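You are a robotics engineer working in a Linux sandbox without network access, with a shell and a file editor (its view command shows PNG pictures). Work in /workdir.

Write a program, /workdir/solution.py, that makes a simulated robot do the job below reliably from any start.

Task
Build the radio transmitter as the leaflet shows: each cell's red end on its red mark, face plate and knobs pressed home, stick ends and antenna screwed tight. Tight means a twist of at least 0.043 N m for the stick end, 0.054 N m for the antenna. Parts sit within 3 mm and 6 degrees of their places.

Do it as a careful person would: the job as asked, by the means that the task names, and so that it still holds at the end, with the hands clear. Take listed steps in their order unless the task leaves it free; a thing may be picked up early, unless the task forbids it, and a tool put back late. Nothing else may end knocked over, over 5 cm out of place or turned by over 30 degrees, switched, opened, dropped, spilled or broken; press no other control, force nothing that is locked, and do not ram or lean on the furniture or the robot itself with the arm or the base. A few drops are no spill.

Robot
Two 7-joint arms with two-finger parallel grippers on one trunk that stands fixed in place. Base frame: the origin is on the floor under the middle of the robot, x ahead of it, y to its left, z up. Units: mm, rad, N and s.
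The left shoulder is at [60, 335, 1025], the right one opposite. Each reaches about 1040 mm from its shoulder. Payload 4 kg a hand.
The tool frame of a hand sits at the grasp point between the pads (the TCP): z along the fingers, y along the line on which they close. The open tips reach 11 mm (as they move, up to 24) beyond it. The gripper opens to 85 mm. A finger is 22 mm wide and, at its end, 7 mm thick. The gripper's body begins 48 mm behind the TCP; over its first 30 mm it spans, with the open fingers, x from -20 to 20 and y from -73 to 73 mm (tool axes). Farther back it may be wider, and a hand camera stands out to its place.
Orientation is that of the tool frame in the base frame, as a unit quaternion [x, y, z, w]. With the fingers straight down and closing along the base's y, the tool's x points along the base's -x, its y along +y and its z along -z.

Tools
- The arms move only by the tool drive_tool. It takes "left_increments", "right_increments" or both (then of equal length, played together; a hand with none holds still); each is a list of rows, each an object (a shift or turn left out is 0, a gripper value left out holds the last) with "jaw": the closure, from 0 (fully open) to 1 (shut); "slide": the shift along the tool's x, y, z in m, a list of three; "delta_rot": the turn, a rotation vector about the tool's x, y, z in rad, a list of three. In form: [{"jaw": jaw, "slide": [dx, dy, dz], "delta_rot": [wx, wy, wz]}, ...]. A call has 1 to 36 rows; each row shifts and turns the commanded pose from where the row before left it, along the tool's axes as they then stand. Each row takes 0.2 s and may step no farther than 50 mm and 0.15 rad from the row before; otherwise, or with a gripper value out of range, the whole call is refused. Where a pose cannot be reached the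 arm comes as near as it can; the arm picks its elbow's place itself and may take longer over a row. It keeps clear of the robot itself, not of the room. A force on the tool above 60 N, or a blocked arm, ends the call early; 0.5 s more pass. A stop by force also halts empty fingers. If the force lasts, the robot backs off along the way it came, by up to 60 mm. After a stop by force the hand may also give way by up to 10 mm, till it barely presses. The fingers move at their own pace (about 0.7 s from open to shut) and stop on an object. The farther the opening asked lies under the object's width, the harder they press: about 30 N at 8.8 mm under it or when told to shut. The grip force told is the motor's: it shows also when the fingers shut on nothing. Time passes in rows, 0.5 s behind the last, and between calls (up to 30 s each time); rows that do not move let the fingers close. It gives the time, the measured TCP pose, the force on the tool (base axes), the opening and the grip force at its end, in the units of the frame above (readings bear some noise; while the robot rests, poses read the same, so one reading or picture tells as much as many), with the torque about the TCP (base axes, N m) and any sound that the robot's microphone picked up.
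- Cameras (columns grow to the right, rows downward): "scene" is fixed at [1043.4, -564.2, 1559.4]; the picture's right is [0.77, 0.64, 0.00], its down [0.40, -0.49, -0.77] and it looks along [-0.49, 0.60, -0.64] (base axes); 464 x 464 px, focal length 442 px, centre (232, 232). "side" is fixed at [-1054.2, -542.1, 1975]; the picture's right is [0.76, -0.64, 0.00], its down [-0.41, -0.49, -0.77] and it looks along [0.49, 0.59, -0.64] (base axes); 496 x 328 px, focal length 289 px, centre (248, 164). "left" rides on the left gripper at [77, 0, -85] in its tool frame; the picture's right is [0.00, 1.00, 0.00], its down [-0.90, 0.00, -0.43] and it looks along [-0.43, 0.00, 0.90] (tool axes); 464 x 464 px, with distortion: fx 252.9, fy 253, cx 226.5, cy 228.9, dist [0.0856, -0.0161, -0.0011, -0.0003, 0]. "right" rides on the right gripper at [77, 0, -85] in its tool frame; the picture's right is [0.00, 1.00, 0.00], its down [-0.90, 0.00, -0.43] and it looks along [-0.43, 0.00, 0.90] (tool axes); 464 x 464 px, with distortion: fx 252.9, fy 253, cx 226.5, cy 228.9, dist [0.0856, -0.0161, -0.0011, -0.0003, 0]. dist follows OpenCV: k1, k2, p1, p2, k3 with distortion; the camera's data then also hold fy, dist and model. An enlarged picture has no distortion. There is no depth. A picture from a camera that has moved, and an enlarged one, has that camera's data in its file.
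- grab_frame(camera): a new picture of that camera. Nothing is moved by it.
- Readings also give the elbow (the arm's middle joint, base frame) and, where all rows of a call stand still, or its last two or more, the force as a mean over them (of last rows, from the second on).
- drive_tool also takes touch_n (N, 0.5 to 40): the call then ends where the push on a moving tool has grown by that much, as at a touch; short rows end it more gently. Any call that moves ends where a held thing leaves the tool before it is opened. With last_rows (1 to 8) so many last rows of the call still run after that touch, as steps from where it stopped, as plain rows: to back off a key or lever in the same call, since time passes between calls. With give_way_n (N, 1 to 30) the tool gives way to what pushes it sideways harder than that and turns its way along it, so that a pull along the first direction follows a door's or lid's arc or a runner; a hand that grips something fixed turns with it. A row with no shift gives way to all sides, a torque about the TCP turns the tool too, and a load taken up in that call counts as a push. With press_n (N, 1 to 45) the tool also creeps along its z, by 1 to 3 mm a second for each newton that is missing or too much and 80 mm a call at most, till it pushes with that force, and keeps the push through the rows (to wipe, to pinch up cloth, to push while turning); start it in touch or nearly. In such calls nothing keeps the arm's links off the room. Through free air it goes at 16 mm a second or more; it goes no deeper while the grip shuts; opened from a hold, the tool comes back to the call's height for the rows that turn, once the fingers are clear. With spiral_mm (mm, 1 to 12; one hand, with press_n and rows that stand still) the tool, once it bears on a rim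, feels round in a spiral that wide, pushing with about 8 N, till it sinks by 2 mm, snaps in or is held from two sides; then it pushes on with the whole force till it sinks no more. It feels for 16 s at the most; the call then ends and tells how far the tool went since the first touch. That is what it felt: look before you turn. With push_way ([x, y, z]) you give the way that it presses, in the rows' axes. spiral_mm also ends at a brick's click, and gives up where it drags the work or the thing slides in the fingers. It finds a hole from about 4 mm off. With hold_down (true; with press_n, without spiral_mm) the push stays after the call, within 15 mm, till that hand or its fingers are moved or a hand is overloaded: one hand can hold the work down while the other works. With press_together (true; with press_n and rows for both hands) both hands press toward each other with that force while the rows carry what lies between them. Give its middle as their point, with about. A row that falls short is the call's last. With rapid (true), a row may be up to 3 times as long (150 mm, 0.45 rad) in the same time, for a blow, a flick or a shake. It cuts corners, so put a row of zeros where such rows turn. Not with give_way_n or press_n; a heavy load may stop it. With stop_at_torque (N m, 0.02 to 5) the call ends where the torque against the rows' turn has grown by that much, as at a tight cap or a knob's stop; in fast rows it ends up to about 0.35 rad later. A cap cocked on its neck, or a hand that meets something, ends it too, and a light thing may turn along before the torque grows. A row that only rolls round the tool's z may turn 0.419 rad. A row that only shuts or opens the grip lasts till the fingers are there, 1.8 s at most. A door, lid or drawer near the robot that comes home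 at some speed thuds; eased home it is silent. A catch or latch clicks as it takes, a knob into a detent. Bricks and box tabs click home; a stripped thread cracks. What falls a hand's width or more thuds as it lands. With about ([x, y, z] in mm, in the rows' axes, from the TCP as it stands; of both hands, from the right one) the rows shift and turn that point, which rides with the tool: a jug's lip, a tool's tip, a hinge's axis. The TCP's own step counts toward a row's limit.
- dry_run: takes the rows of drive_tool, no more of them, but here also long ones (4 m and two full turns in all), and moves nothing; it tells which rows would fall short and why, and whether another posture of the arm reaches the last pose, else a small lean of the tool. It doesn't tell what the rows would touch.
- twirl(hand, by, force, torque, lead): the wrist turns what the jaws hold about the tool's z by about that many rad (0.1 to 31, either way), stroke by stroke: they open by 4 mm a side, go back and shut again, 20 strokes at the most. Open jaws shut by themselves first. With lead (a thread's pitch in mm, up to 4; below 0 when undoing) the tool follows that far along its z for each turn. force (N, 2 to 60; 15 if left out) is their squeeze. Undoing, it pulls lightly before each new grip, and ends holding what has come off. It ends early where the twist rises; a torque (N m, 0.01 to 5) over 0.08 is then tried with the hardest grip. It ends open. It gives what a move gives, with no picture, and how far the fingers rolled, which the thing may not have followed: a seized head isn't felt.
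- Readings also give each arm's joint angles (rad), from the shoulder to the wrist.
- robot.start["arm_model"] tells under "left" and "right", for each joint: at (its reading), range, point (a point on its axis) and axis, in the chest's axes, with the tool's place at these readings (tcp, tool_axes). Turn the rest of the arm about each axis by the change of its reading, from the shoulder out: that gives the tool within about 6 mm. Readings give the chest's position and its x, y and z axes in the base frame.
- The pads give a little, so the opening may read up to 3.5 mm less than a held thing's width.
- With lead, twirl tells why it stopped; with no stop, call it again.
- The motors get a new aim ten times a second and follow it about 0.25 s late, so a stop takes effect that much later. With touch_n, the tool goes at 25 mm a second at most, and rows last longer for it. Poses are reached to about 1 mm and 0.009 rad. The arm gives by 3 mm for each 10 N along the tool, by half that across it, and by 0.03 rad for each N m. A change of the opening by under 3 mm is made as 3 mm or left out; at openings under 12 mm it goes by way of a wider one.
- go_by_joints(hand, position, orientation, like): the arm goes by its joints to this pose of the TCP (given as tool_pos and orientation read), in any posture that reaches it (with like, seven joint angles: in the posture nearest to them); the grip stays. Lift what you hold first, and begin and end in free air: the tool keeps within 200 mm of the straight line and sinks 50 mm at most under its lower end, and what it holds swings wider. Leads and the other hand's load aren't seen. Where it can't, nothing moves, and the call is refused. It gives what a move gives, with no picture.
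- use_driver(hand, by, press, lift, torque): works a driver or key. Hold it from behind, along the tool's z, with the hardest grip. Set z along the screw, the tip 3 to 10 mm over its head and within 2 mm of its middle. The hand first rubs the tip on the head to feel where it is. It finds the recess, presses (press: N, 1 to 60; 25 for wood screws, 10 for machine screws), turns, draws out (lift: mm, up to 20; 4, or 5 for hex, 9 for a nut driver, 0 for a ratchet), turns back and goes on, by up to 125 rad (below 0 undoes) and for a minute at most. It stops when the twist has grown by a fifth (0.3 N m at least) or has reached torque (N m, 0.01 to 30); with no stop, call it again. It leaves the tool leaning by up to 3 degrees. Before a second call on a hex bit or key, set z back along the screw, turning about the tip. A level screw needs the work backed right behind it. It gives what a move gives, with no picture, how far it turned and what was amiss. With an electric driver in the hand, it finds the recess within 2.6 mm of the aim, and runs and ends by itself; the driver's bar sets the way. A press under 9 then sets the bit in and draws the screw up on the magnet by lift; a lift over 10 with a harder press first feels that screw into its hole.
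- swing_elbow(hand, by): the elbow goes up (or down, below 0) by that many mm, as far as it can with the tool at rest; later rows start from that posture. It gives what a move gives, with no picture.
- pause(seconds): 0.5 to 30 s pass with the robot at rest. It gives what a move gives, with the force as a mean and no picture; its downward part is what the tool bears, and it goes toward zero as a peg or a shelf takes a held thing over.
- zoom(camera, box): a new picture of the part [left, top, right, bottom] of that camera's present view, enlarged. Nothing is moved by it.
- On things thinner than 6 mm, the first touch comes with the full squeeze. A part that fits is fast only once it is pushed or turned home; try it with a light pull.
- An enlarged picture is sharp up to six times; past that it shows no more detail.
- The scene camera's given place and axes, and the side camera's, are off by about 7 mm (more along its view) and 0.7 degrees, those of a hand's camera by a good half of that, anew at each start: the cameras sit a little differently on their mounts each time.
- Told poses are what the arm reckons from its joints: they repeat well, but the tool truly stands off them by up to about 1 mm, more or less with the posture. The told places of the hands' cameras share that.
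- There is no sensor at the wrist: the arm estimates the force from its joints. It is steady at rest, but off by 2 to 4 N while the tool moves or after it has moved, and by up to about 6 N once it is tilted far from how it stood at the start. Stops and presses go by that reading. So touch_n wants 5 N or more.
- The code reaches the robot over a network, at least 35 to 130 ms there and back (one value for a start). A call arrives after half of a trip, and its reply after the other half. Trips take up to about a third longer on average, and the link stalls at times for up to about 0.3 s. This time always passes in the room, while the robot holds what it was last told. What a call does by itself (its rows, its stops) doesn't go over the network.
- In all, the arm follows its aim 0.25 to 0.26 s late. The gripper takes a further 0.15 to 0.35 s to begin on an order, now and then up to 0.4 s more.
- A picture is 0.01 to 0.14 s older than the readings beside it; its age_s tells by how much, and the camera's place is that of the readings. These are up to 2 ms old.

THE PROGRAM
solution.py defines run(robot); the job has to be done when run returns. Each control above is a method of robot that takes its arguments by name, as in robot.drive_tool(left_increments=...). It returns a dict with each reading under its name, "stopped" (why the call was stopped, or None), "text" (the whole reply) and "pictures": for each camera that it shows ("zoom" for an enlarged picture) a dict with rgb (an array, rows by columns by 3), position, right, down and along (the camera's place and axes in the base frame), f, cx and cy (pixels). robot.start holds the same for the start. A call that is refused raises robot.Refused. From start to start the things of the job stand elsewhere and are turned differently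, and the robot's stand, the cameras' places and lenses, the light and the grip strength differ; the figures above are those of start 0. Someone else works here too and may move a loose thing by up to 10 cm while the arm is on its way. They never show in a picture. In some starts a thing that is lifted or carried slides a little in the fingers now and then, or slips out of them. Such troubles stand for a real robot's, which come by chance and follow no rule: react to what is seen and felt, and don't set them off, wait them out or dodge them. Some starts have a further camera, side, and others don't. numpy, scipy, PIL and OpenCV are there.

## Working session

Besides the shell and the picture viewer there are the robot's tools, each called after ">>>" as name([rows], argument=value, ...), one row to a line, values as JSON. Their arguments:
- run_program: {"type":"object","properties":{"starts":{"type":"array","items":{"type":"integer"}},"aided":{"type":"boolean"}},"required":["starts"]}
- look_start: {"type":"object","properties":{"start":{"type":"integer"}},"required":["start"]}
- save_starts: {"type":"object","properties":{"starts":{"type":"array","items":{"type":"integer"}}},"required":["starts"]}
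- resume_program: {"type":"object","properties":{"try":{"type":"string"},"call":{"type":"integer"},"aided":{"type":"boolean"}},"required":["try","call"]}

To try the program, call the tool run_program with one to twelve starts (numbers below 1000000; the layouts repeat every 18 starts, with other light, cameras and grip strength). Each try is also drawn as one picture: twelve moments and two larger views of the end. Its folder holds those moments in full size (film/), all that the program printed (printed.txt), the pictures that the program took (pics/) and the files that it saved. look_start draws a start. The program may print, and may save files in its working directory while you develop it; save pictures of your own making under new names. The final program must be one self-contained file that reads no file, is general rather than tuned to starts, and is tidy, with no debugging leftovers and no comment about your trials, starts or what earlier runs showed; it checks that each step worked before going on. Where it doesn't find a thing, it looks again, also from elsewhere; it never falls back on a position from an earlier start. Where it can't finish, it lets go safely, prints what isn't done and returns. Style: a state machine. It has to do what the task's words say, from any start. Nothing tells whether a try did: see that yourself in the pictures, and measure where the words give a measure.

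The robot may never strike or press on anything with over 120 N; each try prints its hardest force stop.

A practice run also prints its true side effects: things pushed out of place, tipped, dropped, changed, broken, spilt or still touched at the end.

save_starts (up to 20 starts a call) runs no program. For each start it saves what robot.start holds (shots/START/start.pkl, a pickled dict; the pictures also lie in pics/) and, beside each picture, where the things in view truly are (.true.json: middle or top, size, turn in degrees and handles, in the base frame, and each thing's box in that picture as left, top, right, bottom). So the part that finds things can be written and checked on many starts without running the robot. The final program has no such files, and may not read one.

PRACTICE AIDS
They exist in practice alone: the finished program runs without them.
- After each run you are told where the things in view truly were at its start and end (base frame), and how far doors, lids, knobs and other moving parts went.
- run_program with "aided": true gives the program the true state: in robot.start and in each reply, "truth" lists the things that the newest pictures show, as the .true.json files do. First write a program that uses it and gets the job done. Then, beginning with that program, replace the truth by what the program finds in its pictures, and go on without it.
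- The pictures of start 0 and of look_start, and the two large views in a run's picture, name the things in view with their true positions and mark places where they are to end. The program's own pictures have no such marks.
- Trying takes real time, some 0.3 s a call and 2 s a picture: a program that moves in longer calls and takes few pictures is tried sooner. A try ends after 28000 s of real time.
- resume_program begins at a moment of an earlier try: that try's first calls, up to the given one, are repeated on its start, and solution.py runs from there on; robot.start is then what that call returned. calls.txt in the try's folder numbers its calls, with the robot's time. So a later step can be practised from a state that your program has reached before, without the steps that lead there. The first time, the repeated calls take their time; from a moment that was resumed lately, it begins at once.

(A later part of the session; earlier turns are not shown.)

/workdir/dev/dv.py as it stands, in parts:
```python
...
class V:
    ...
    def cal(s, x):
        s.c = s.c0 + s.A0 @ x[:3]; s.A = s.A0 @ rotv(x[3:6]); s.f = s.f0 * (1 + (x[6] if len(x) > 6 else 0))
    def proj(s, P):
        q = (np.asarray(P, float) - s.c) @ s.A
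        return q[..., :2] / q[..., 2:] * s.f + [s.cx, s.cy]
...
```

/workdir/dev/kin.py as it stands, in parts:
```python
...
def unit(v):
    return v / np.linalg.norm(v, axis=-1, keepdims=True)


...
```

View /workdir/v/a.png

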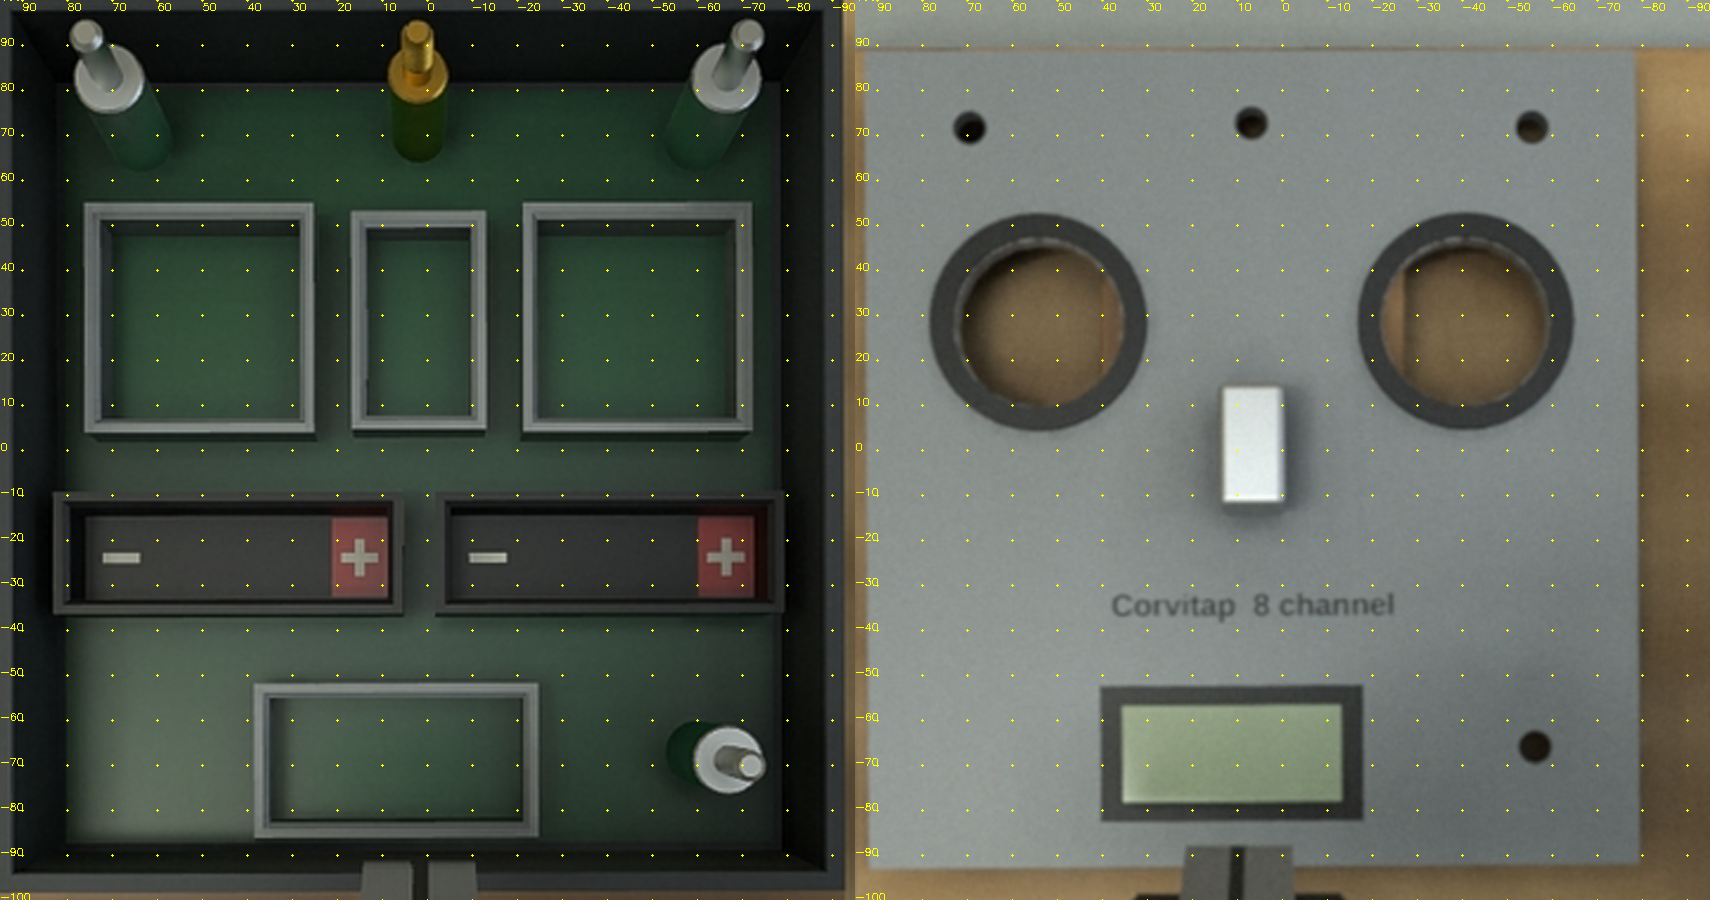

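```bash
cd /workdir; cat >> dev/dv.py <<'EOF'

def seg(a, b, n, m=1.5):
    a, b = np.array(a, float), np.array(b, float); L = np.linalg.norm(b - a); t = np.linspace(m / L, 1 - m / L, n)[:, None]
    return a + t * (b - a), np.tile((b - a) / L, (n, 1))
def rect(cx, cy, hx, hy, z, n=6, m=1.5):
    c = [(cx + hx, cy - hy, z), (cx + hx, cy + hy, z), (cx - hx, cy + hy, z), (cx - hx, cy - hy, z)]
    e = [seg(c[i], c[(i + 1) % 4], n, m) for i in range(4)]
    return np.vstack([a for a, _ in e]), np.vstack([b for _, b in e])
def circ(cx, cy, r, z, n=16):
    a = np.arange(n) * 2 * np.pi / n
    return np.c_[cx + r * np.cos(a), cy + r * np.sin(a), np.full(n, z)], np.c_[-np.sin(a), np.cos(a), np.zeros(n)]
def measure(v, P, T, pol, L, img=None):
    """pol=+1: brighter inside (left of the tangent seen from above)"""
    img = v.lum if img is None else img
    uv = v.proj(P); t = unit(v.proj(P + 0.1 * T) - uv); n = np.c_[-t[:, 1], t[:, 0]]   # outward
    s = np.arange(-L - 2, L + 2.01, 0.5)
    Q = uv[:, None, None] + s[None, :, None, None] * n[:, None, None] + np.array([-2, -1, 0, 1, 2.])[None, None, :, None] * t[:, None, None]
    pr = map_coordinates(img, [Q[..., 1] - 0.5, Q[..., 0] - 0.5], order=1, mode='nearest').mean(2)
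    g = -gaussian_filter1d(pr, 1.5, axis=1, order=1) * 2 * np.asarray(pol)[..., None]
    w = g * np.exp(-0.5 * (s / (0.8 * L)) ** 2); w[:, :4] = w[:, -4:] = -1e9
    i = w.argmax(1); r = np.arange(len(i))
    for _ in range(2): i = np.clip(i + (g[r, i + 1] > g[r, i]) - 1 * (g[r, i - 1] > g[r, i]), 2, len(s) - 3)
    a, b, c = g[r, i - 1], g[r, i], g[r, i + 1]
    d = s[i] + 0.5 * np.clip(0.5 * (a - c) / np.minimum(a - 2 * b + c, -1e-6), -1, 1)
    H, W = img.shape
    ok = (b > 2.0) & (b >= a) & (b >= c) & (Q[..., 0].min((1, 2)) > 0) & (Q[..., 0].max((1, 2)) < W) & (Q[..., 1].min((1, 2)) > 0) & (Q[..., 1].max((1, 2)) < H)
    return uv + d[:, None] * n, n, ok
def ba(views, build, p0, fixed, Ls=(4, 2.5, 1.5, 1, 1), prior={}, pose_free=False, camfix=None):
    """build(p, view) -> P,T,pol. p: dict. cameras: p['l0'..'l6'], p['r0'..]"""
    p = dict(p0)
    for h in 'lr':
        for i in range(7): p.setdefault(f'{h}{i}', 0.)
    groups = sorted({(v.hand, tuple(v.c0.round(0))) for v in views})
    for v in views: v.g = groups.index((v.hand, tuple(v.c0.round(0))))
    if pose_free:
        for g in range(len(groups)):
            for i in range(6): p.setdefault(f'g{g}_{i}', 0.)
    keys = [k for k in p if k not in fixed and not (k[0] in 'lr' and k[1:].isdigit() and (camfix or k[0] not in {v.hand[0] for v in views}))]
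    def setcam(v, q):
        x = np.array([q[f'{v.hand[0]}{i}'] for i in range(7)]) * [1, 1, 1, 1e-3, 1e-3, 1e-3, 1e-3]
        if pose_free: x[:6] += np.array([q[f'g{v.g}_{i}'] for i in range(6)]) * [1, 1, 1, 1e-3, 1e-3, 1e-3]
        v.cal(x)
    for L in Ls:
        obs = []
        for v in views:
            setcam(v, p); P, T, pol = build(p, v); k = v.f / np.linalg.norm(P.mean(0) - v.c)
            m, n, ok = measure(v, P, T, pol, max(2, L * k)); obs.append((m, n, ok & (pol != 0), k))
        def res(x):
            q = dict(p); q.update(zip(keys, x)); out = []; cache = {}
            for v, (m, n, ok, k) in zip(views, obs):
                setcam(v, q)
                if v.g not in cache: cache[v.g] = build(q, v)[0]
                out.append(((v.proj(cache[v.g][ok]) - m[ok]) * n[ok]).sum(1) / k)
            out.append([0.01 * (q[k] - p0.get(k, 0)) / prior.get(k, 0.1 if k[0] == 'g' and k[1].isdigit() else 5) for k in keys])
            return np.concatenate(out)
        r = least_squares(res, [p[k] for k in keys], loss='cauchy', f_scale=0.15 * L, max_nfev=8)
        p.update(zip(keys, r.x)); print('L', L, 'n', len(r.fun), 'med', np.median(abs(r.fun)).round(3), 'p80', np.percentile(abs(r.fun), 80).round(3))
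    res(r.x)
    return p
def draw(v, P, col=(0, 255, 255), im=None, k=2):
    if im is None: im = cv2.resize(v.rgb[:, :, ::-1], None, fx=k, fy=k, interpolation=cv2.INTER_CUBIC)
    for u in v.proj(P) * k:
        if abs(u).max() < 1e4: cv2.circle(im, (int(u[0]), int(u[1])), 1, col, -1)
    return im
EOF
cat > dev/geo1.py <<'EOF'
from dv import *
d='runs/005_start0/'
views=[V(d+f'{h}_case{i}_{j}') for h in 'rl' for i in range(5) for j in range(4)]
def build(p,v):
    E=[];pol=[]
    def add(e,s): E.append(e); pol.append(np.full(len(e[0]),s))
    for s in (1,-1):
        add(rect(p['gx'],s*p['gy'],p['gh'],p['gh'],p['fz'],8),1)
        add(circ(p['tx'],s*p['ty'],p['tr'],p['tz']),1)
        add(rect(p['bx'],s*p['by']+p['mo'],p['mh'],p['mw'],p['bz'],4),1)
        add(rect(p['bx'],s*p['by'],p['bhx'],p['bhy'],p['bt'],6),0)
    add(rect(p['Rx'],0,p['Rhx'],p['Rhy'],p['fz'],6),1)
    add(rect(p['dx'],0,p['dhx'],p['dhy'],p['fz'],8),1)
    add(circ(p['mx'],p['my'],p['tr'],p['tz']),1)
    add(circ(p['ax'],0,p['ar'],p['az']),1)
    P,T=rect(0,0,p['hx'],p['hy'],p['H'],20)
    R=rz(p['yaw']); c=(v.c-[p['X'],p['Y'],p['Z']])@R
    out=np.cross(T,UP); add((P,T),-1); pol[-1]=np.where(((c-P)*out).sum(1)<0,-1,0)
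    P=np.vstack([e[0] for e in E]);T=np.vstack([e[1] for e in E])
    return P@R.T+[p['X'],p['Y'],p['Z']],T@R.T,np.concatenate(pol)
p0=dict(X=685,Y=-5,Z=752,yaw=0,gx=31,gy=48,gh=25,fz=13,tx=74,ty=62,tr=7,tz=33,bx=-21,by=42,mo=-26,mh=9,mw=6,bz=5,bhx=13,bhy=38,bt=17,Rx=31,Rhx=24,Rhy=15,dx=-67,dhx=17,dhy=31,mx=-64,my=-63,ax=75,ar=6,az=33,hx=90,hy=85,H=33)
p0.update(l0=6,l1=-2.5,r0=2,r1=-1.5)
cam=[k for k in p0 if k not in 'X Y Z yaw l0 l1 r0 r1'.split()]
p=ba(views,build,p0,cam+['X','Y','Z','l6','r6'],Ls=(5,3))
p=ba(views,build,p,['Z','bhx','bhy','bt'],Ls=(2.5,1.5,1,1))
print({k:round(float(x),2) for k,x in p.items()})
p=ba(views,build,p,['Z','bhx','bhy','bt'],Ls=(1,),pose_free=True)
print({k:round(float(x),2) for k,x in p.items() if not (k[0]=='g' and k[1].isdigit())})
for g in range(10): print(np.array([p[f'g{g}_{i}'] for i in range(6)]))
pickle.dump(p,open('dev/p_case.pkl','wb'))
cv2.imwrite('v/a.png',np.vstack([np.hstack([draw(v,build(p,v)[0]) for v in views[k:k+2]]) for k in (8,10)]))
EOF
time python3 dev/geo1.py
```

```text
L 5 n 3399 med 0.712 p80 1.627
L 3 n 3453 med 0.641 p80 1.438
L 2.5 n 3493 med 0.318 p80 0.729
L 1.5 n 3526 med 0.238 p80 0.597
L 1 n 3516 med 0.196 p80 0.57
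L 1 n 3495 med 0.166 p80 0.476
{'X': 684.85, 'Y': -4.42, 'Z': 752.0, 'yaw': -0.23, 'gx': 33.58, 'gy': 52.5, 'gh': 27.5, 'fz': 13.58, 'tx': 80.78, 'ty': 68.73, 'tr': 7.64, 'tz': 32.37, 'bx': -23.22, 'by': 44.64, 'mo': -30.13, 'mh': 9.63, 'mw': 6.8, 'bz': 8.21, 'bhx': 13.0, 'bhy': 38.0, 'bt': 17.0, 'Rx': 33.0, 'Rhx': 25.95, 'Rhy': 16.12, 'dx': -72.7, 'dhx': 18.49, 'dhy': 33.1, 'mx': -71.25, 'my': -69.0, 'ax': 81.8, 'ar': 6.51, 'az': 32.41, 'hx': 99.75, 'hy': 94.39, 'H': 33.79, 'l0': 3.73, 'l1': 2.83, 'r0': 1.16, 'r1': 2.4, 'l2': -25.62, 'l3': -2.98, 'l4': 7.71, 'l5': 9.47, 'l6': -6.25, 'r2': -22.96, 'r3': 1.43, 'r4': -0.72, 'r5': 5.6, 'r6': 14.28}
L 1 n 3605 med 0.093 p80 0.237
{'X': 684.82, 'Y': -4.4, 'Z': 752.0, 'yaw': -0.25, 'gx': 33.8, 'gy': 52.44, 'gh': 27.43, 'fz': 13.65, 'tx': 80.77, 'ty': 68.76, 'tr': 7.66, 'tz': 32.25, 'bx': -22.93, 'by': 44.6, 'mo': -30.12, 'mh': 9.59, 'mw': 6.79, 'bz': 8.44, 'bhx': 13.0, 'bhy': 38.0, 'bt': 17.0, 'Rx': 32.79, 'Rhx': 26.1, 'Rhy': 16.13, 'dx': -72.25, 'dhx': 18.46, 'dhy': 33.08, 'mx': -71.28, 'my': -69.04, 'ax': 81.79, 'ar': 6.57, 'az': 32.32, 'hx': 100.0, 'hy': 94.45, 'H': 33.64, 'l0': 3.71, 'l1': 2.72, 'r0': 1.09, 'r1': 2.46, 'l2': -25.37, 'l3': -2.94, 'l4': 7.68, 'l5': 9.49, 'l6': -6.18, 'r2': -23.28, 'r3': 1.41, 'r4': -0.72, 'r5': 5.56, 'r6': 14.17}
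[-0.01  0.3   0.16 -0.09 -0.01  0.  ]
[-0.41  0.22  0.04 -0.06 -0.13 -0.03]
[ 0.33 -0.01  0.01  0.01  0.07  0.06]
[-0.22  0.01  0.05  0.   -0.06 -0.01]
[ 0.14 -0.34 -0.04  0.1   0.04  0.  ]
[ 0.15 -0.28  0.02  0.08  0.05 -0.  ]
[ 0.26 -0.36 -0.17  0.11  0.08 -0.01]
[-0.44 -0.26 -0.17  0.07 -0.12 -0.03]
[ 0.27  0.06  0.03 -0.01  0.07  0.02]
[-0.19  0.18  0.14 -0.08 -0.05 -0.03]
real	0m14.527s
user	0m17.852s
sys	0m0.156s
```

View /workdir/v/a.png

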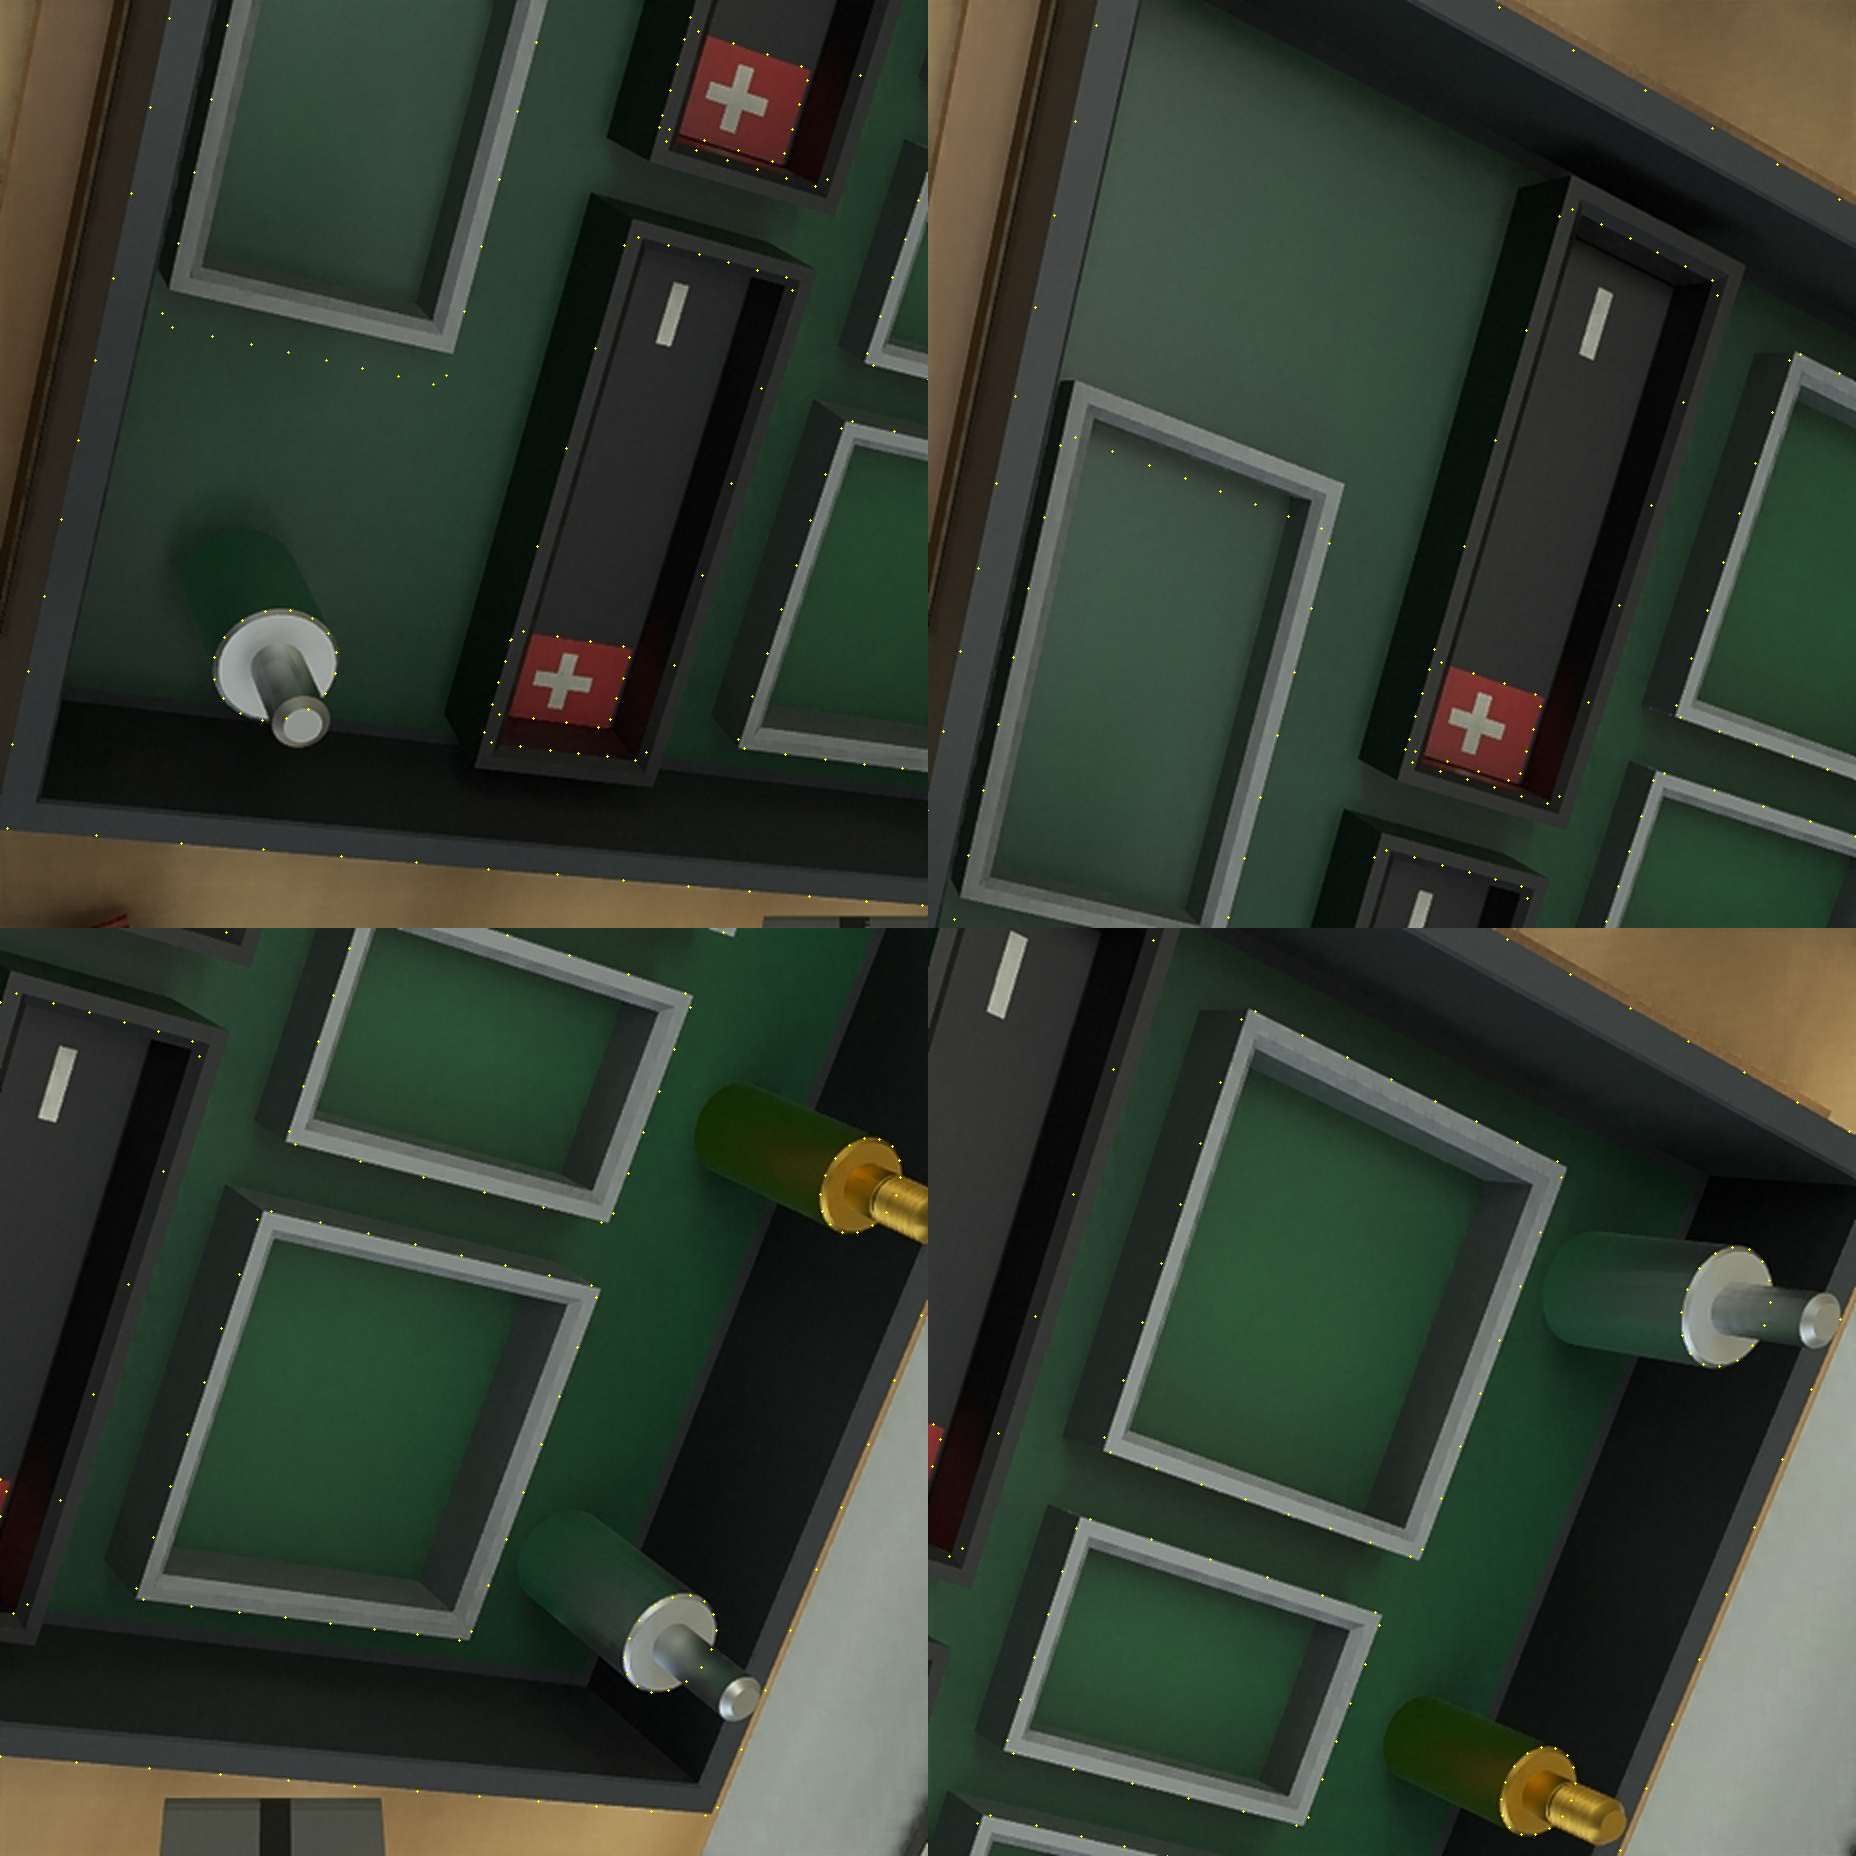

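```bash
cd /workdir; python3 - <<'EOF'
s=open('dev/geo1.py').read()
s=s.replace("rect(p['dx'],0,","rect(p['dx'],p['dy'],").replace("dx=-67,","dx=-66,dy=5,").replace("['Z','bhx','bhy','bt']","['Z','bhx','bhy','bt','hx','hy','l6','r6']").replace("ty=62","ty=62").replace("gy=48","gy=47.5").replace("tx=74","tx=73").replace("ax=75","ax=74")
s=s.replace("cv2.imwrite","#cv2.imwrite")
s=s.replace("def build","views+=[V(d+n) for n in ('r_ov0','r_ov1','l_ov0','l_ov1')]\ndef build",1).replace("range(10)","range(14)")
open('dev/geo1.py','w').write(s)
EOF
python3 dev/geo1.py
```

```text
L 5 n 4442 med 0.674 p80 1.487
L 3 n 4566 med 0.646 p80 1.228
L 2.5 n 4602 med 0.298 p80 0.777
L 1.5 n 4664 med 0.21 p80 0.617
L 1 n 4694 med 0.196 p80 0.622
L 1 n 4677 med 0.195 p80 0.619
{'X': 684.77, 'Y': -4.47, 'Z': 752.0, 'yaw': 0.17, 'gx': 30.36, 'gy': 47.32, 'gh': 24.8, 'fz': 13.42, 'tx': 73.12, 'ty': 62.09, 'tr': 6.85, 'tz': 30.27, 'bx': -20.91, 'by': 40.23, 'mo': -27.11, 'mh': 8.66, 'mw': 6.12, 'bz': 8.94, 'bhx': 13.0, 'bhy': 38.0, 'bt': 17.0, 'Rx': 29.98, 'Rhx': 23.53, 'Rhy': 14.56, 'dx': -65.12, 'dy': 5.09, 'dhx': 16.98, 'dhy': 30.68, 'mx': -64.17, 'my': -62.11, 'ax': 74.05, 'ar': 5.84, 'az': 30.3, 'hx': 90.0, 'hy': 85.0, 'H': 31.97, 'l0': 4.08, 'l1': -1.98, 'r0': 0.49, 'r1': -3.63, 'l2': 0.67, 'l3': 0.26, 'l4': 6.43, 'l5': 2.15, 'l6': 0.0, 'r2': 7.5, 'r3': -0.14, 'r4': 2.79, 'r5': -0.67, 'r6': 0.0}
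L 1 n 4771 med 0.088 p80 0.273
{'X': 684.66, 'Y': -4.44, 'Z': 752.0, 'yaw': 0.15, 'gx': 30.51, 'gy': 47.23, 'gh': 24.72, 'fz': 13.7, 'tx': 73.19, 'ty': 62.09, 'tr': 6.91, 'tz': 29.99, 'bx': -20.77, 'by': 40.09, 'mo': -27.04, 'mh': 8.67, 'mw': 6.1, 'bz': 9.58, 'bhx': 13.0, 'bhy': 38.0, 'bt': 17.0, 'Rx': 29.68, 'Rhx': 23.56, 'Rhy': 14.53, 'dx': -65.03, 'dy': 5.04, 'dhx': 16.64, 'dhy': 30.61, 'mx': -64.15, 'my': -62.11, 'ax': 74.17, 'ar': 5.95, 'az': 30.03, 'hx': 90.0, 'hy': 85.0, 'H': 31.84, 'l0': 3.97, 'l1': -2.22, 'r0': 0.42, 'r1': -3.56, 'l2': 0.92, 'l3': 0.24, 'l4': 6.62, 'l5': 2.21, 'l6': 0.0, 'r2': 7.41, 'r3': -0.12, 'r4': 2.71, 'r5': -0.63, 'r6': 0.0}
[-0.04  0.43  0.11 -0.17  0.07 -0.02]
[-0.43  0.35  0.17 -0.13 -0.07 -0.05]
[ 0.4   0.22 -0.14 -0.03  0.14 -0.03]
[-0.04  0.11  0.19 -0.05 -0.01  0.07]
[ 0.09 -0.21 -0.12  0.06  0.03 -0.01]
[ 0.1  -0.6   0.08  0.14  0.05  0.04]
[-0.34 -0.81  0.06  0.25 -0.09 -0.  ]
[ 0.13  0.26 -0.1  -0.08  0.06  0.05]
[ 0.3  -0.41 -0.12  0.14  0.03  0.05]
[-0.55 -0.27 -0.04  0.09 -0.15 -0.03]
[ 0.48 -0.05 -0.34  0.05  0.1   0.  ]
[-0.36  0.14  0.38 -0.09 -0.09 -0.04]
[-0.04  0.35 -0.19 -0.09 -0.01 -0.01]
[-0.03  0.3  -0.1  -0.06 -0.03  0.04]
```

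```bash
cd /workdir; cat > dev/geo2.py <<'EOF'
from dv import *
d='runs/005_start0/'
views=[V(d+f'{h}_case{i}_{j}') for h in 'rl' for i in range(5) for j in range(4)]+[V(d+n) for n in ('r_ov0','r_ov1','l_ov0','l_ov1')]
ex=[V(f'runs/003_start0/case_{n}_{i}{j}') for n in ('obl','side','top') for i in (0,1) for j in (0,1)]
for v in ex: v.hand='left'
views+=ex
p=pickle.load(open('dev/p_case.pkl','rb')); p={k:x for k,x in p.items() if not (k[0]=='g' and k[1].isdigit())}
def build(p,v):
    E=[];pol=[]
    R=rz(p['yaw']); c=(v.c-[p['X'],p['Y'],p['Z']])@R
    def add(e,s,vis=True):
        P=e[0]; t=((p['H']-P[:,2])/(c[2]-P[:,2]))[:,None]; Q=P+t*(c-P)
        ok=(abs(Q[:,0])<86)&(abs(Q[:,1])<81) if vis else True
        E.append(e); pol.append(np.full(len(e[0]),s)*ok)
    for s in (1,-1):
        add(rect(p['gx'],s*p['gy'],p['gh'],p['gh'],p['fz'],8),1)
        add(circ(p['tx'],s*p['ty'],p['tr'],p['tz']),1)
        add(rect(p['bx'],s*p['by']+p['mo'],p['mh'],p['mw'],p['bz'],4),1)
        add(rect(p['bx'],s*p['by']-p['mo'],1,4,p['bz'],2,0.7),1)
        add(circ(p['tx'],s*p['ty'],p['sr'],p['sz'],8),1,False)
    add(circ(p['mx'],p['my'],p['sr'],p['sz2'],8),1,False)
    add(rect(p['Rx'],0,p['Rhx'],p['Rhy'],p['fz'],6),1)
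    add(rect(p['dx'],p['dy'],p['dhx'],p['dhy'],p['fz'],8),1)
    add(circ(p['mx'],p['my'],p['tr'],p['tz']),1)
    add(circ(p['ax'],0,p['ar'],p['az']),1)
    P,T=rect(0,0,p['hx'],p['hy'],p['H'],20)
    out=np.cross(T,UP); add((P,T),-1); pol[-1]=np.where(((c-P)*out).sum(1)<0,-1,0)
    P=np.vstack([e[0] for e in E]);T=np.vstack([e[1] for e in E])
    return P@R.T+[p['X'],p['Y'],p['Z']],T@R.T,np.concatenate(pol)
p.update(sr=2.2,sz=46,sz2=46)
if __name__=='__main__':
    p=ba(views,build,p,['Z','bhx','bhy','bt','hx','hy','l6','r6'],Ls=(2.5,1.5,1,0.7,0.7),pose_free=True)
    print({k:round(float(x),2) for k,x in p.items() if not (k[0]=='g' and k[1].isdigit())})
    pickle.dump(p,open('dev/p_case2.pkl','wb'))
    for v in views: v.cal(np.array([p[f'{v.hand[0]}{i}'] for i in range(7)]) * [1, 1, 1, 1e-3, 1e-3, 1e-3, 1e-3]+np.r_[np.array([p[f'g{v.g}_{i}'] for i in range(6)]) * [1, 1, 1, 1e-3, 1e-3, 1e-3],0])
    cv2.imwrite('v/a.png',np.hstack([draw(v,build(p,v)[0]) for v in (ex[0],ex[3])]))
EOF
python3 dev/geo2.py
```

```text
L 2.5 n 6387 med 0.104 p80 0.317
L 1.5 n 6395 med 0.072 p80 0.258
L 1 n 6401 med 0.061 p80 0.22
L 0.7 n 6387 med 0.058 p80 0.208
L 0.7 n 6376 med 0.058 p80 0.207
{'X': 685.14, 'Y': -4.4, 'Z': 752.0, 'yaw': 0.0, 'gx': 30.09, 'gy': 47.0, 'gh': 24.61, 'fz': 12.86, 'tx': 73.05, 'ty': 61.98, 'tr': 6.96, 'tz': 28.3, 'bx': -20.84, 'by': 39.95, 'mo': -26.97, 'mh': 8.66, 'mw': 6.07, 'bz': 8.41, 'bhx': 13.0, 'bhy': 38.0, 'bt': 17.0, 'Rx': 29.3, 'Rhx': 23.4, 'Rhy': 14.47, 'dx': -65.01, 'dy': 4.98, 'dhx': 16.54, 'dhy': 30.45, 'mx': -63.87, 'my': -62.01, 'ax': 74.04, 'ar': 5.97, 'az': 28.27, 'hx': 90.0, 'hy': 85.0, 'H': 29.9, 'l0': 3.27, 'l1': -2.75, 'r0': 0.59, 'r1': -3.97, 'l2': 2.88, 'l3': -0.22, 'l4': 9.44, 'l5': 5.11, 'l6': 0.0, 'r2': 9.41, 'r3': 0.68, 'r4': 1.21,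 'r5': 1.64, 'r6': 0.0, 'sr': 3.05, 'sz': 43.52, 'sz2': 43.68}
```

View /workdir/v/a.png

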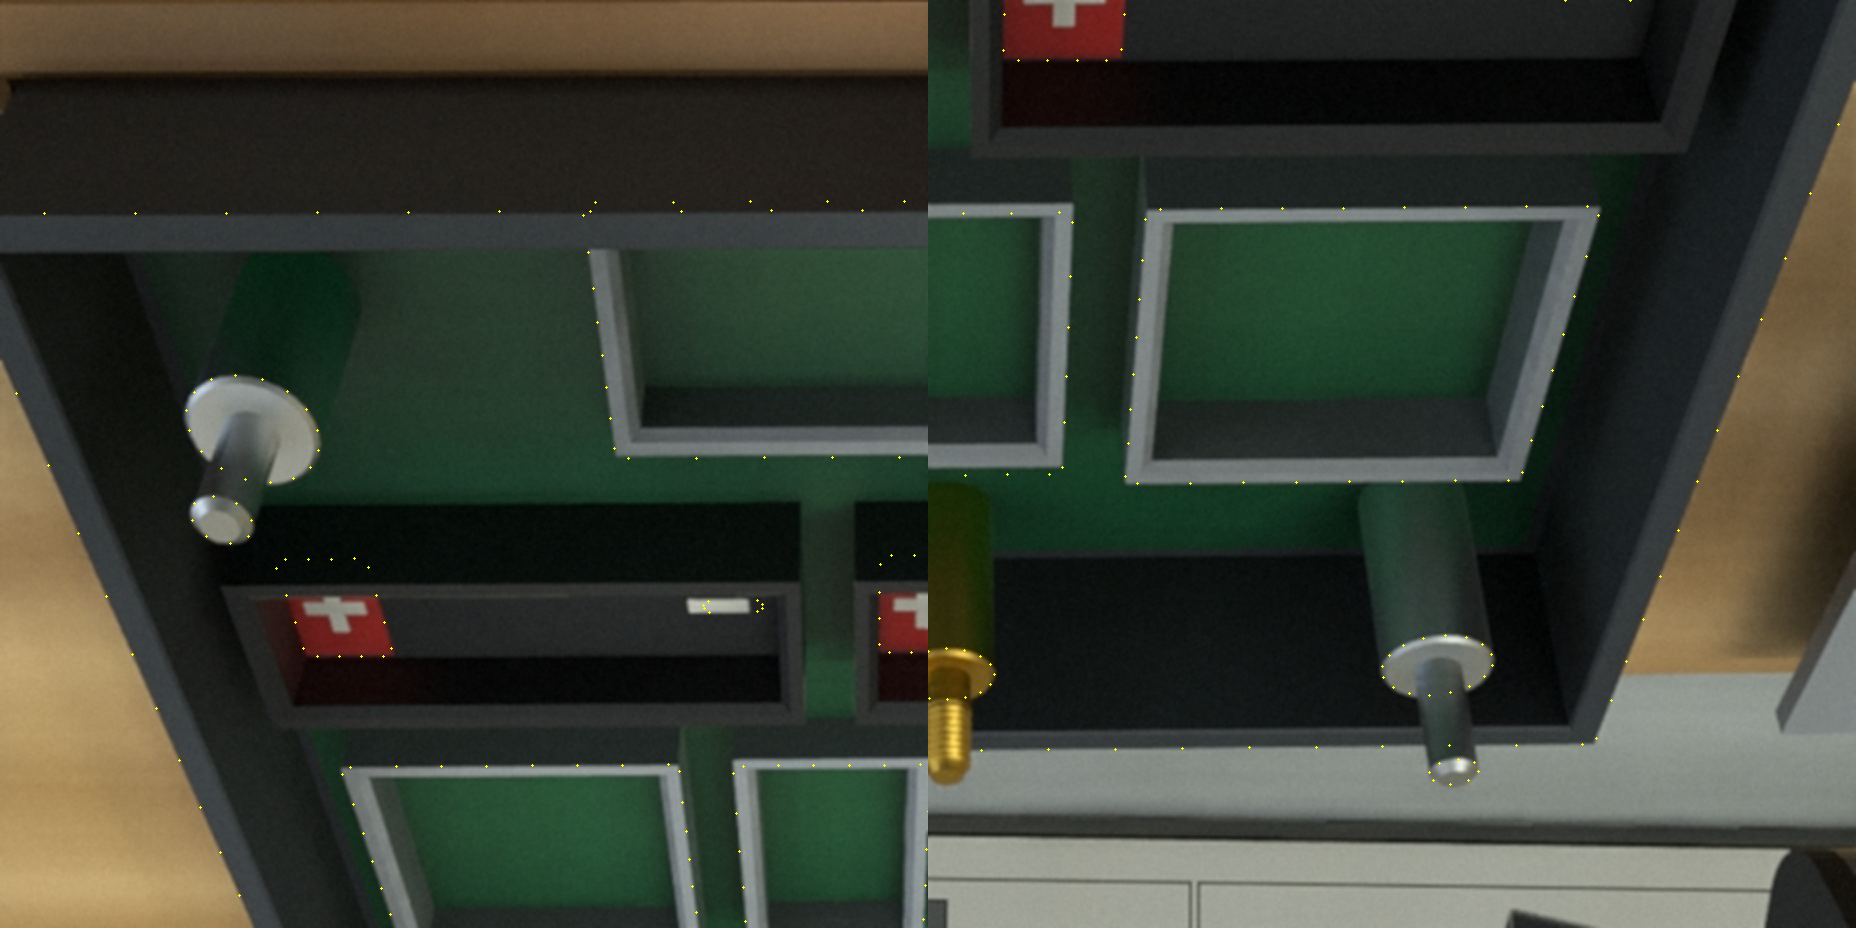

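```bash
cd /workdir; cat > dev/geo3.py <<'EOF'
from geo2 import *
p=pickle.load(open('dev/p_case2.pkl','rb'))
groups = sorted({(v.hand, tuple(v.c0.round(0))) for v in views})
def cam(h): return np.array([p[f'{h[0]}{i}'] for i in range(7)]) * [1, 1, 1, 1e-3, 1e-3, 1e-3, 1e-3]
for v in views:
    g=groups.index((v.hand, tuple(v.c0.round(0)))); v.cal(cam(v.hand)+np.r_[np.array([p[f'g{g}_{i}'] for i in range(6)]) * [1, 1, 1, 1e-3, 1e-3, 1e-3],0])
O=np.array([p['X'],p['Y'],752])
def tri(obs):
    A=np.zeros((3,3));b=np.zeros(3)
    for v,uv in obs:
        d=v.ray(np.array(uv,float));M=np.eye(3)-np.outer(d,d);A+=M;b+=M@v.c
    return np.linalg.solve(A,b)
e0,e3=ex[0],ex[3]
v8=views[8]; v10=views[10]; v11=views[11]
print('bay corner',tri([(e0,(803/2,582/2)),(v8,(633/2,218/2))])-O)
print('bay corner',tri([(e0,(222/2,587/2)),(v8,(476/2,767/2))])-O)
print('bay corner',tri([(e0,(803/2,722/2)),(v8,(815/2,268/2))])-O)
print('bay foot',tri([(e0,(800/2,503/2)),(v8,(591/2,194/2))])-O)
print('ant tip',tri([(e3,(22/2,772/2)),(v11,(694/2,897/2))])-O)
print('trim tip',tri([(e3,(525/2,773/2)),(v11,(894/2,393/2))])-O)
print('menu tip',tri([(e0,(223/2,525/2)),(v8,(303/2,723/2))])-O)
print('pocket floor corner',tri([(e3,(560/2,398/2)),(v11,(555/2,252/2))])-O)
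print('wall inner',e0.hit(np.array([200,251/2]),782)-O, 'rail', e0.hit(np.array([200,74/2]),760)-O, e0.hit(np.array([200,1]),760)-O)
# fingers
ims=[]
for h in ('right','left'):
    for n in ('fing85','fing42','fing14','fingz'):
        v=V(d+f'{h[0]}_{n}'); v.c0=CAMP.copy(); v.A0=CAMR.copy(); v.cal(cam(h)); w=v.pic['w']
        k=12
        if n in('fingz','fing85'):
            Z,Y=np.meshgrid(30-np.arange(60*k)/k,(-15+np.arange(36*k)/k)+(w/2-7 if n!='fingz' else 0),indexing='ij')
            uv=v.proj(np.stack([np.full_like(Z,11),Y,Z],-1)).astype(np.float32)
            im=cv2.remap(v.rgb[:,:,::-1],uv[...,0],uv[...,1],cv2.INTER_CUBIC); im=cv2.convertScaleAbs(im,alpha=1.5)
            for z in range(-28,30,2):
                cv2.putText(im,str(z),(0,int((30-z)*k)+4),0,0.35,(0,255,255))
                for y in range(0,14,2): cv2.circle(im,(int((y+w/2-Y[0,0])*k),int((30-z)*k)),1,(0,255,255),-1)
                if n=='fingz': cv2.circle(im,(int((-w/2-Y[0,0])*k),int((30-z)*k)),1,(0,255,255),-1)
            cv2.putText(im,f'{h} {w}',(50,15),0,0.5,(0,255,255)); ims.append(im)
cv2.imwrite('v/a.png',np.hstack(ims))
pv=[V(d+f'l_plate{i}_{j}') for i in range(3) for j in range(4)]+[V(d+'l_ov0'),V(d+'l_ov1')]
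ex2=[V(f'runs/003_start0/plate_obl_{i}') for i in (0,1)]
for v in ex2: v.hand='left'
def buildp(p,v):
    E=[];pol=[]
    R=rz(p['yaw'])
    def add(e,s): E.append(e); pol.append(np.full(len(e[0]),s))
    for s in (1,-1):
        add(circ(p['gx'],s*p['gy'],p['gr'],p['z'],24),-1)
        add(circ(p['tx'],s*p['ty'],p['tr'],p['z'],8),-1)
    add(circ(p['mx'],p['my'],p['tr'],p['z'],8),-1)
    add(circ(p['ax'],0,p['ar'],p['z'],8),-1)
    add(rect(p['dx'],p['dy'],p['dhx'],p['dhy'],p['z'],8),-1)
    add(rect(p['dx'],p['dy'],p['ihx'],p['ihy'],p['z'],8),1)
    add(rect(p['Hx'],p['Hy'],p['Hhx'],p['Hhy'],p['Hz'],4),1)
    P=np.vstack([e[0] for e in E]);T=np.vstack([e[1] for e in E])
    return P@R.T+[p['X'],p['Y'],p['Z']],T@R.T,np.concatenate(pol)
q=dict(X=710,Y=200,Z=764,yaw=0,z=3,gx=30,gy=47,gr=24,tx=73,ty=62,tr=3.5,ax=74,ar=3.5,mx=-64,my=-62,dx=-65,dy=5,dhx=15,dhy=29,ihx=11,ihy=24.5,Hx=4,Hy=0,Hhx=12,Hhy=6,Hz=21)
q.update({k:x for k,x in p.items() if k[0] in 'lr' and k[1:].isdigit()})
q=ba(pv+ex2,buildp,q,['Z','tx','ty'],Ls=(2.5,1.5,1,0.7),pose_free=True,camfix=True)
print({k:round(float(x),2) for k,x in q.items() if not (k[0] in 'glr' and k[1].isdigit())})
EOF
python3 dev/geo3.py
```

```text
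bay corner [-33.73  -3.24  18.64]
bay corner [-33.38 -76.45  18.41]
bay corner [-8.41 -3.57 18.11]
bay foot [-33.7   -3.69   2.67]
ant tip [78.77  0.18 39.6 ]
trim tip [73.4  61.97 43.46]
menu tip [-63.86 -61.76  44.46]
pocket floor corner [50.59 68.3   2.99]
wall inner [-85.99 -41.22  30.  ] rail [-93.06 -43.27   8.  ] [-100.27  -41.77    8.  ]
L 2.5 n 1140 med 0.173 p80 0.357
L 1.5 n 1160 med 0.137 p80 0.32
L 1 n 1156 med 0.1 p80 0.262
L 0.7 n 1156 med 0.066 p80 0.214
{'X': 709.6, 'Y': 200.47, 'Z': 764.0, 'yaw': 0.04, 'z': 2.32, 'gx': 30.48, 'gy': 47.06, 'gr': 24.01, 'tx': 73.0, 'ty': 62.0, 'tr': 3.6, 'ax': 74.04, 'ar': 3.62, 'mx': -63.76, 'my': -61.91, 'dx': -64.64, 'dy': 5.03, 'dhx': 14.96, 'dhy': 28.95, 'ihx': 10.61, 'ihy': 24.19, 'Hx': 3.66, 'Hy': -0.44, 'Hhx': 12.34, 'Hhy': 6.11, 'Hz': 18.35}
```

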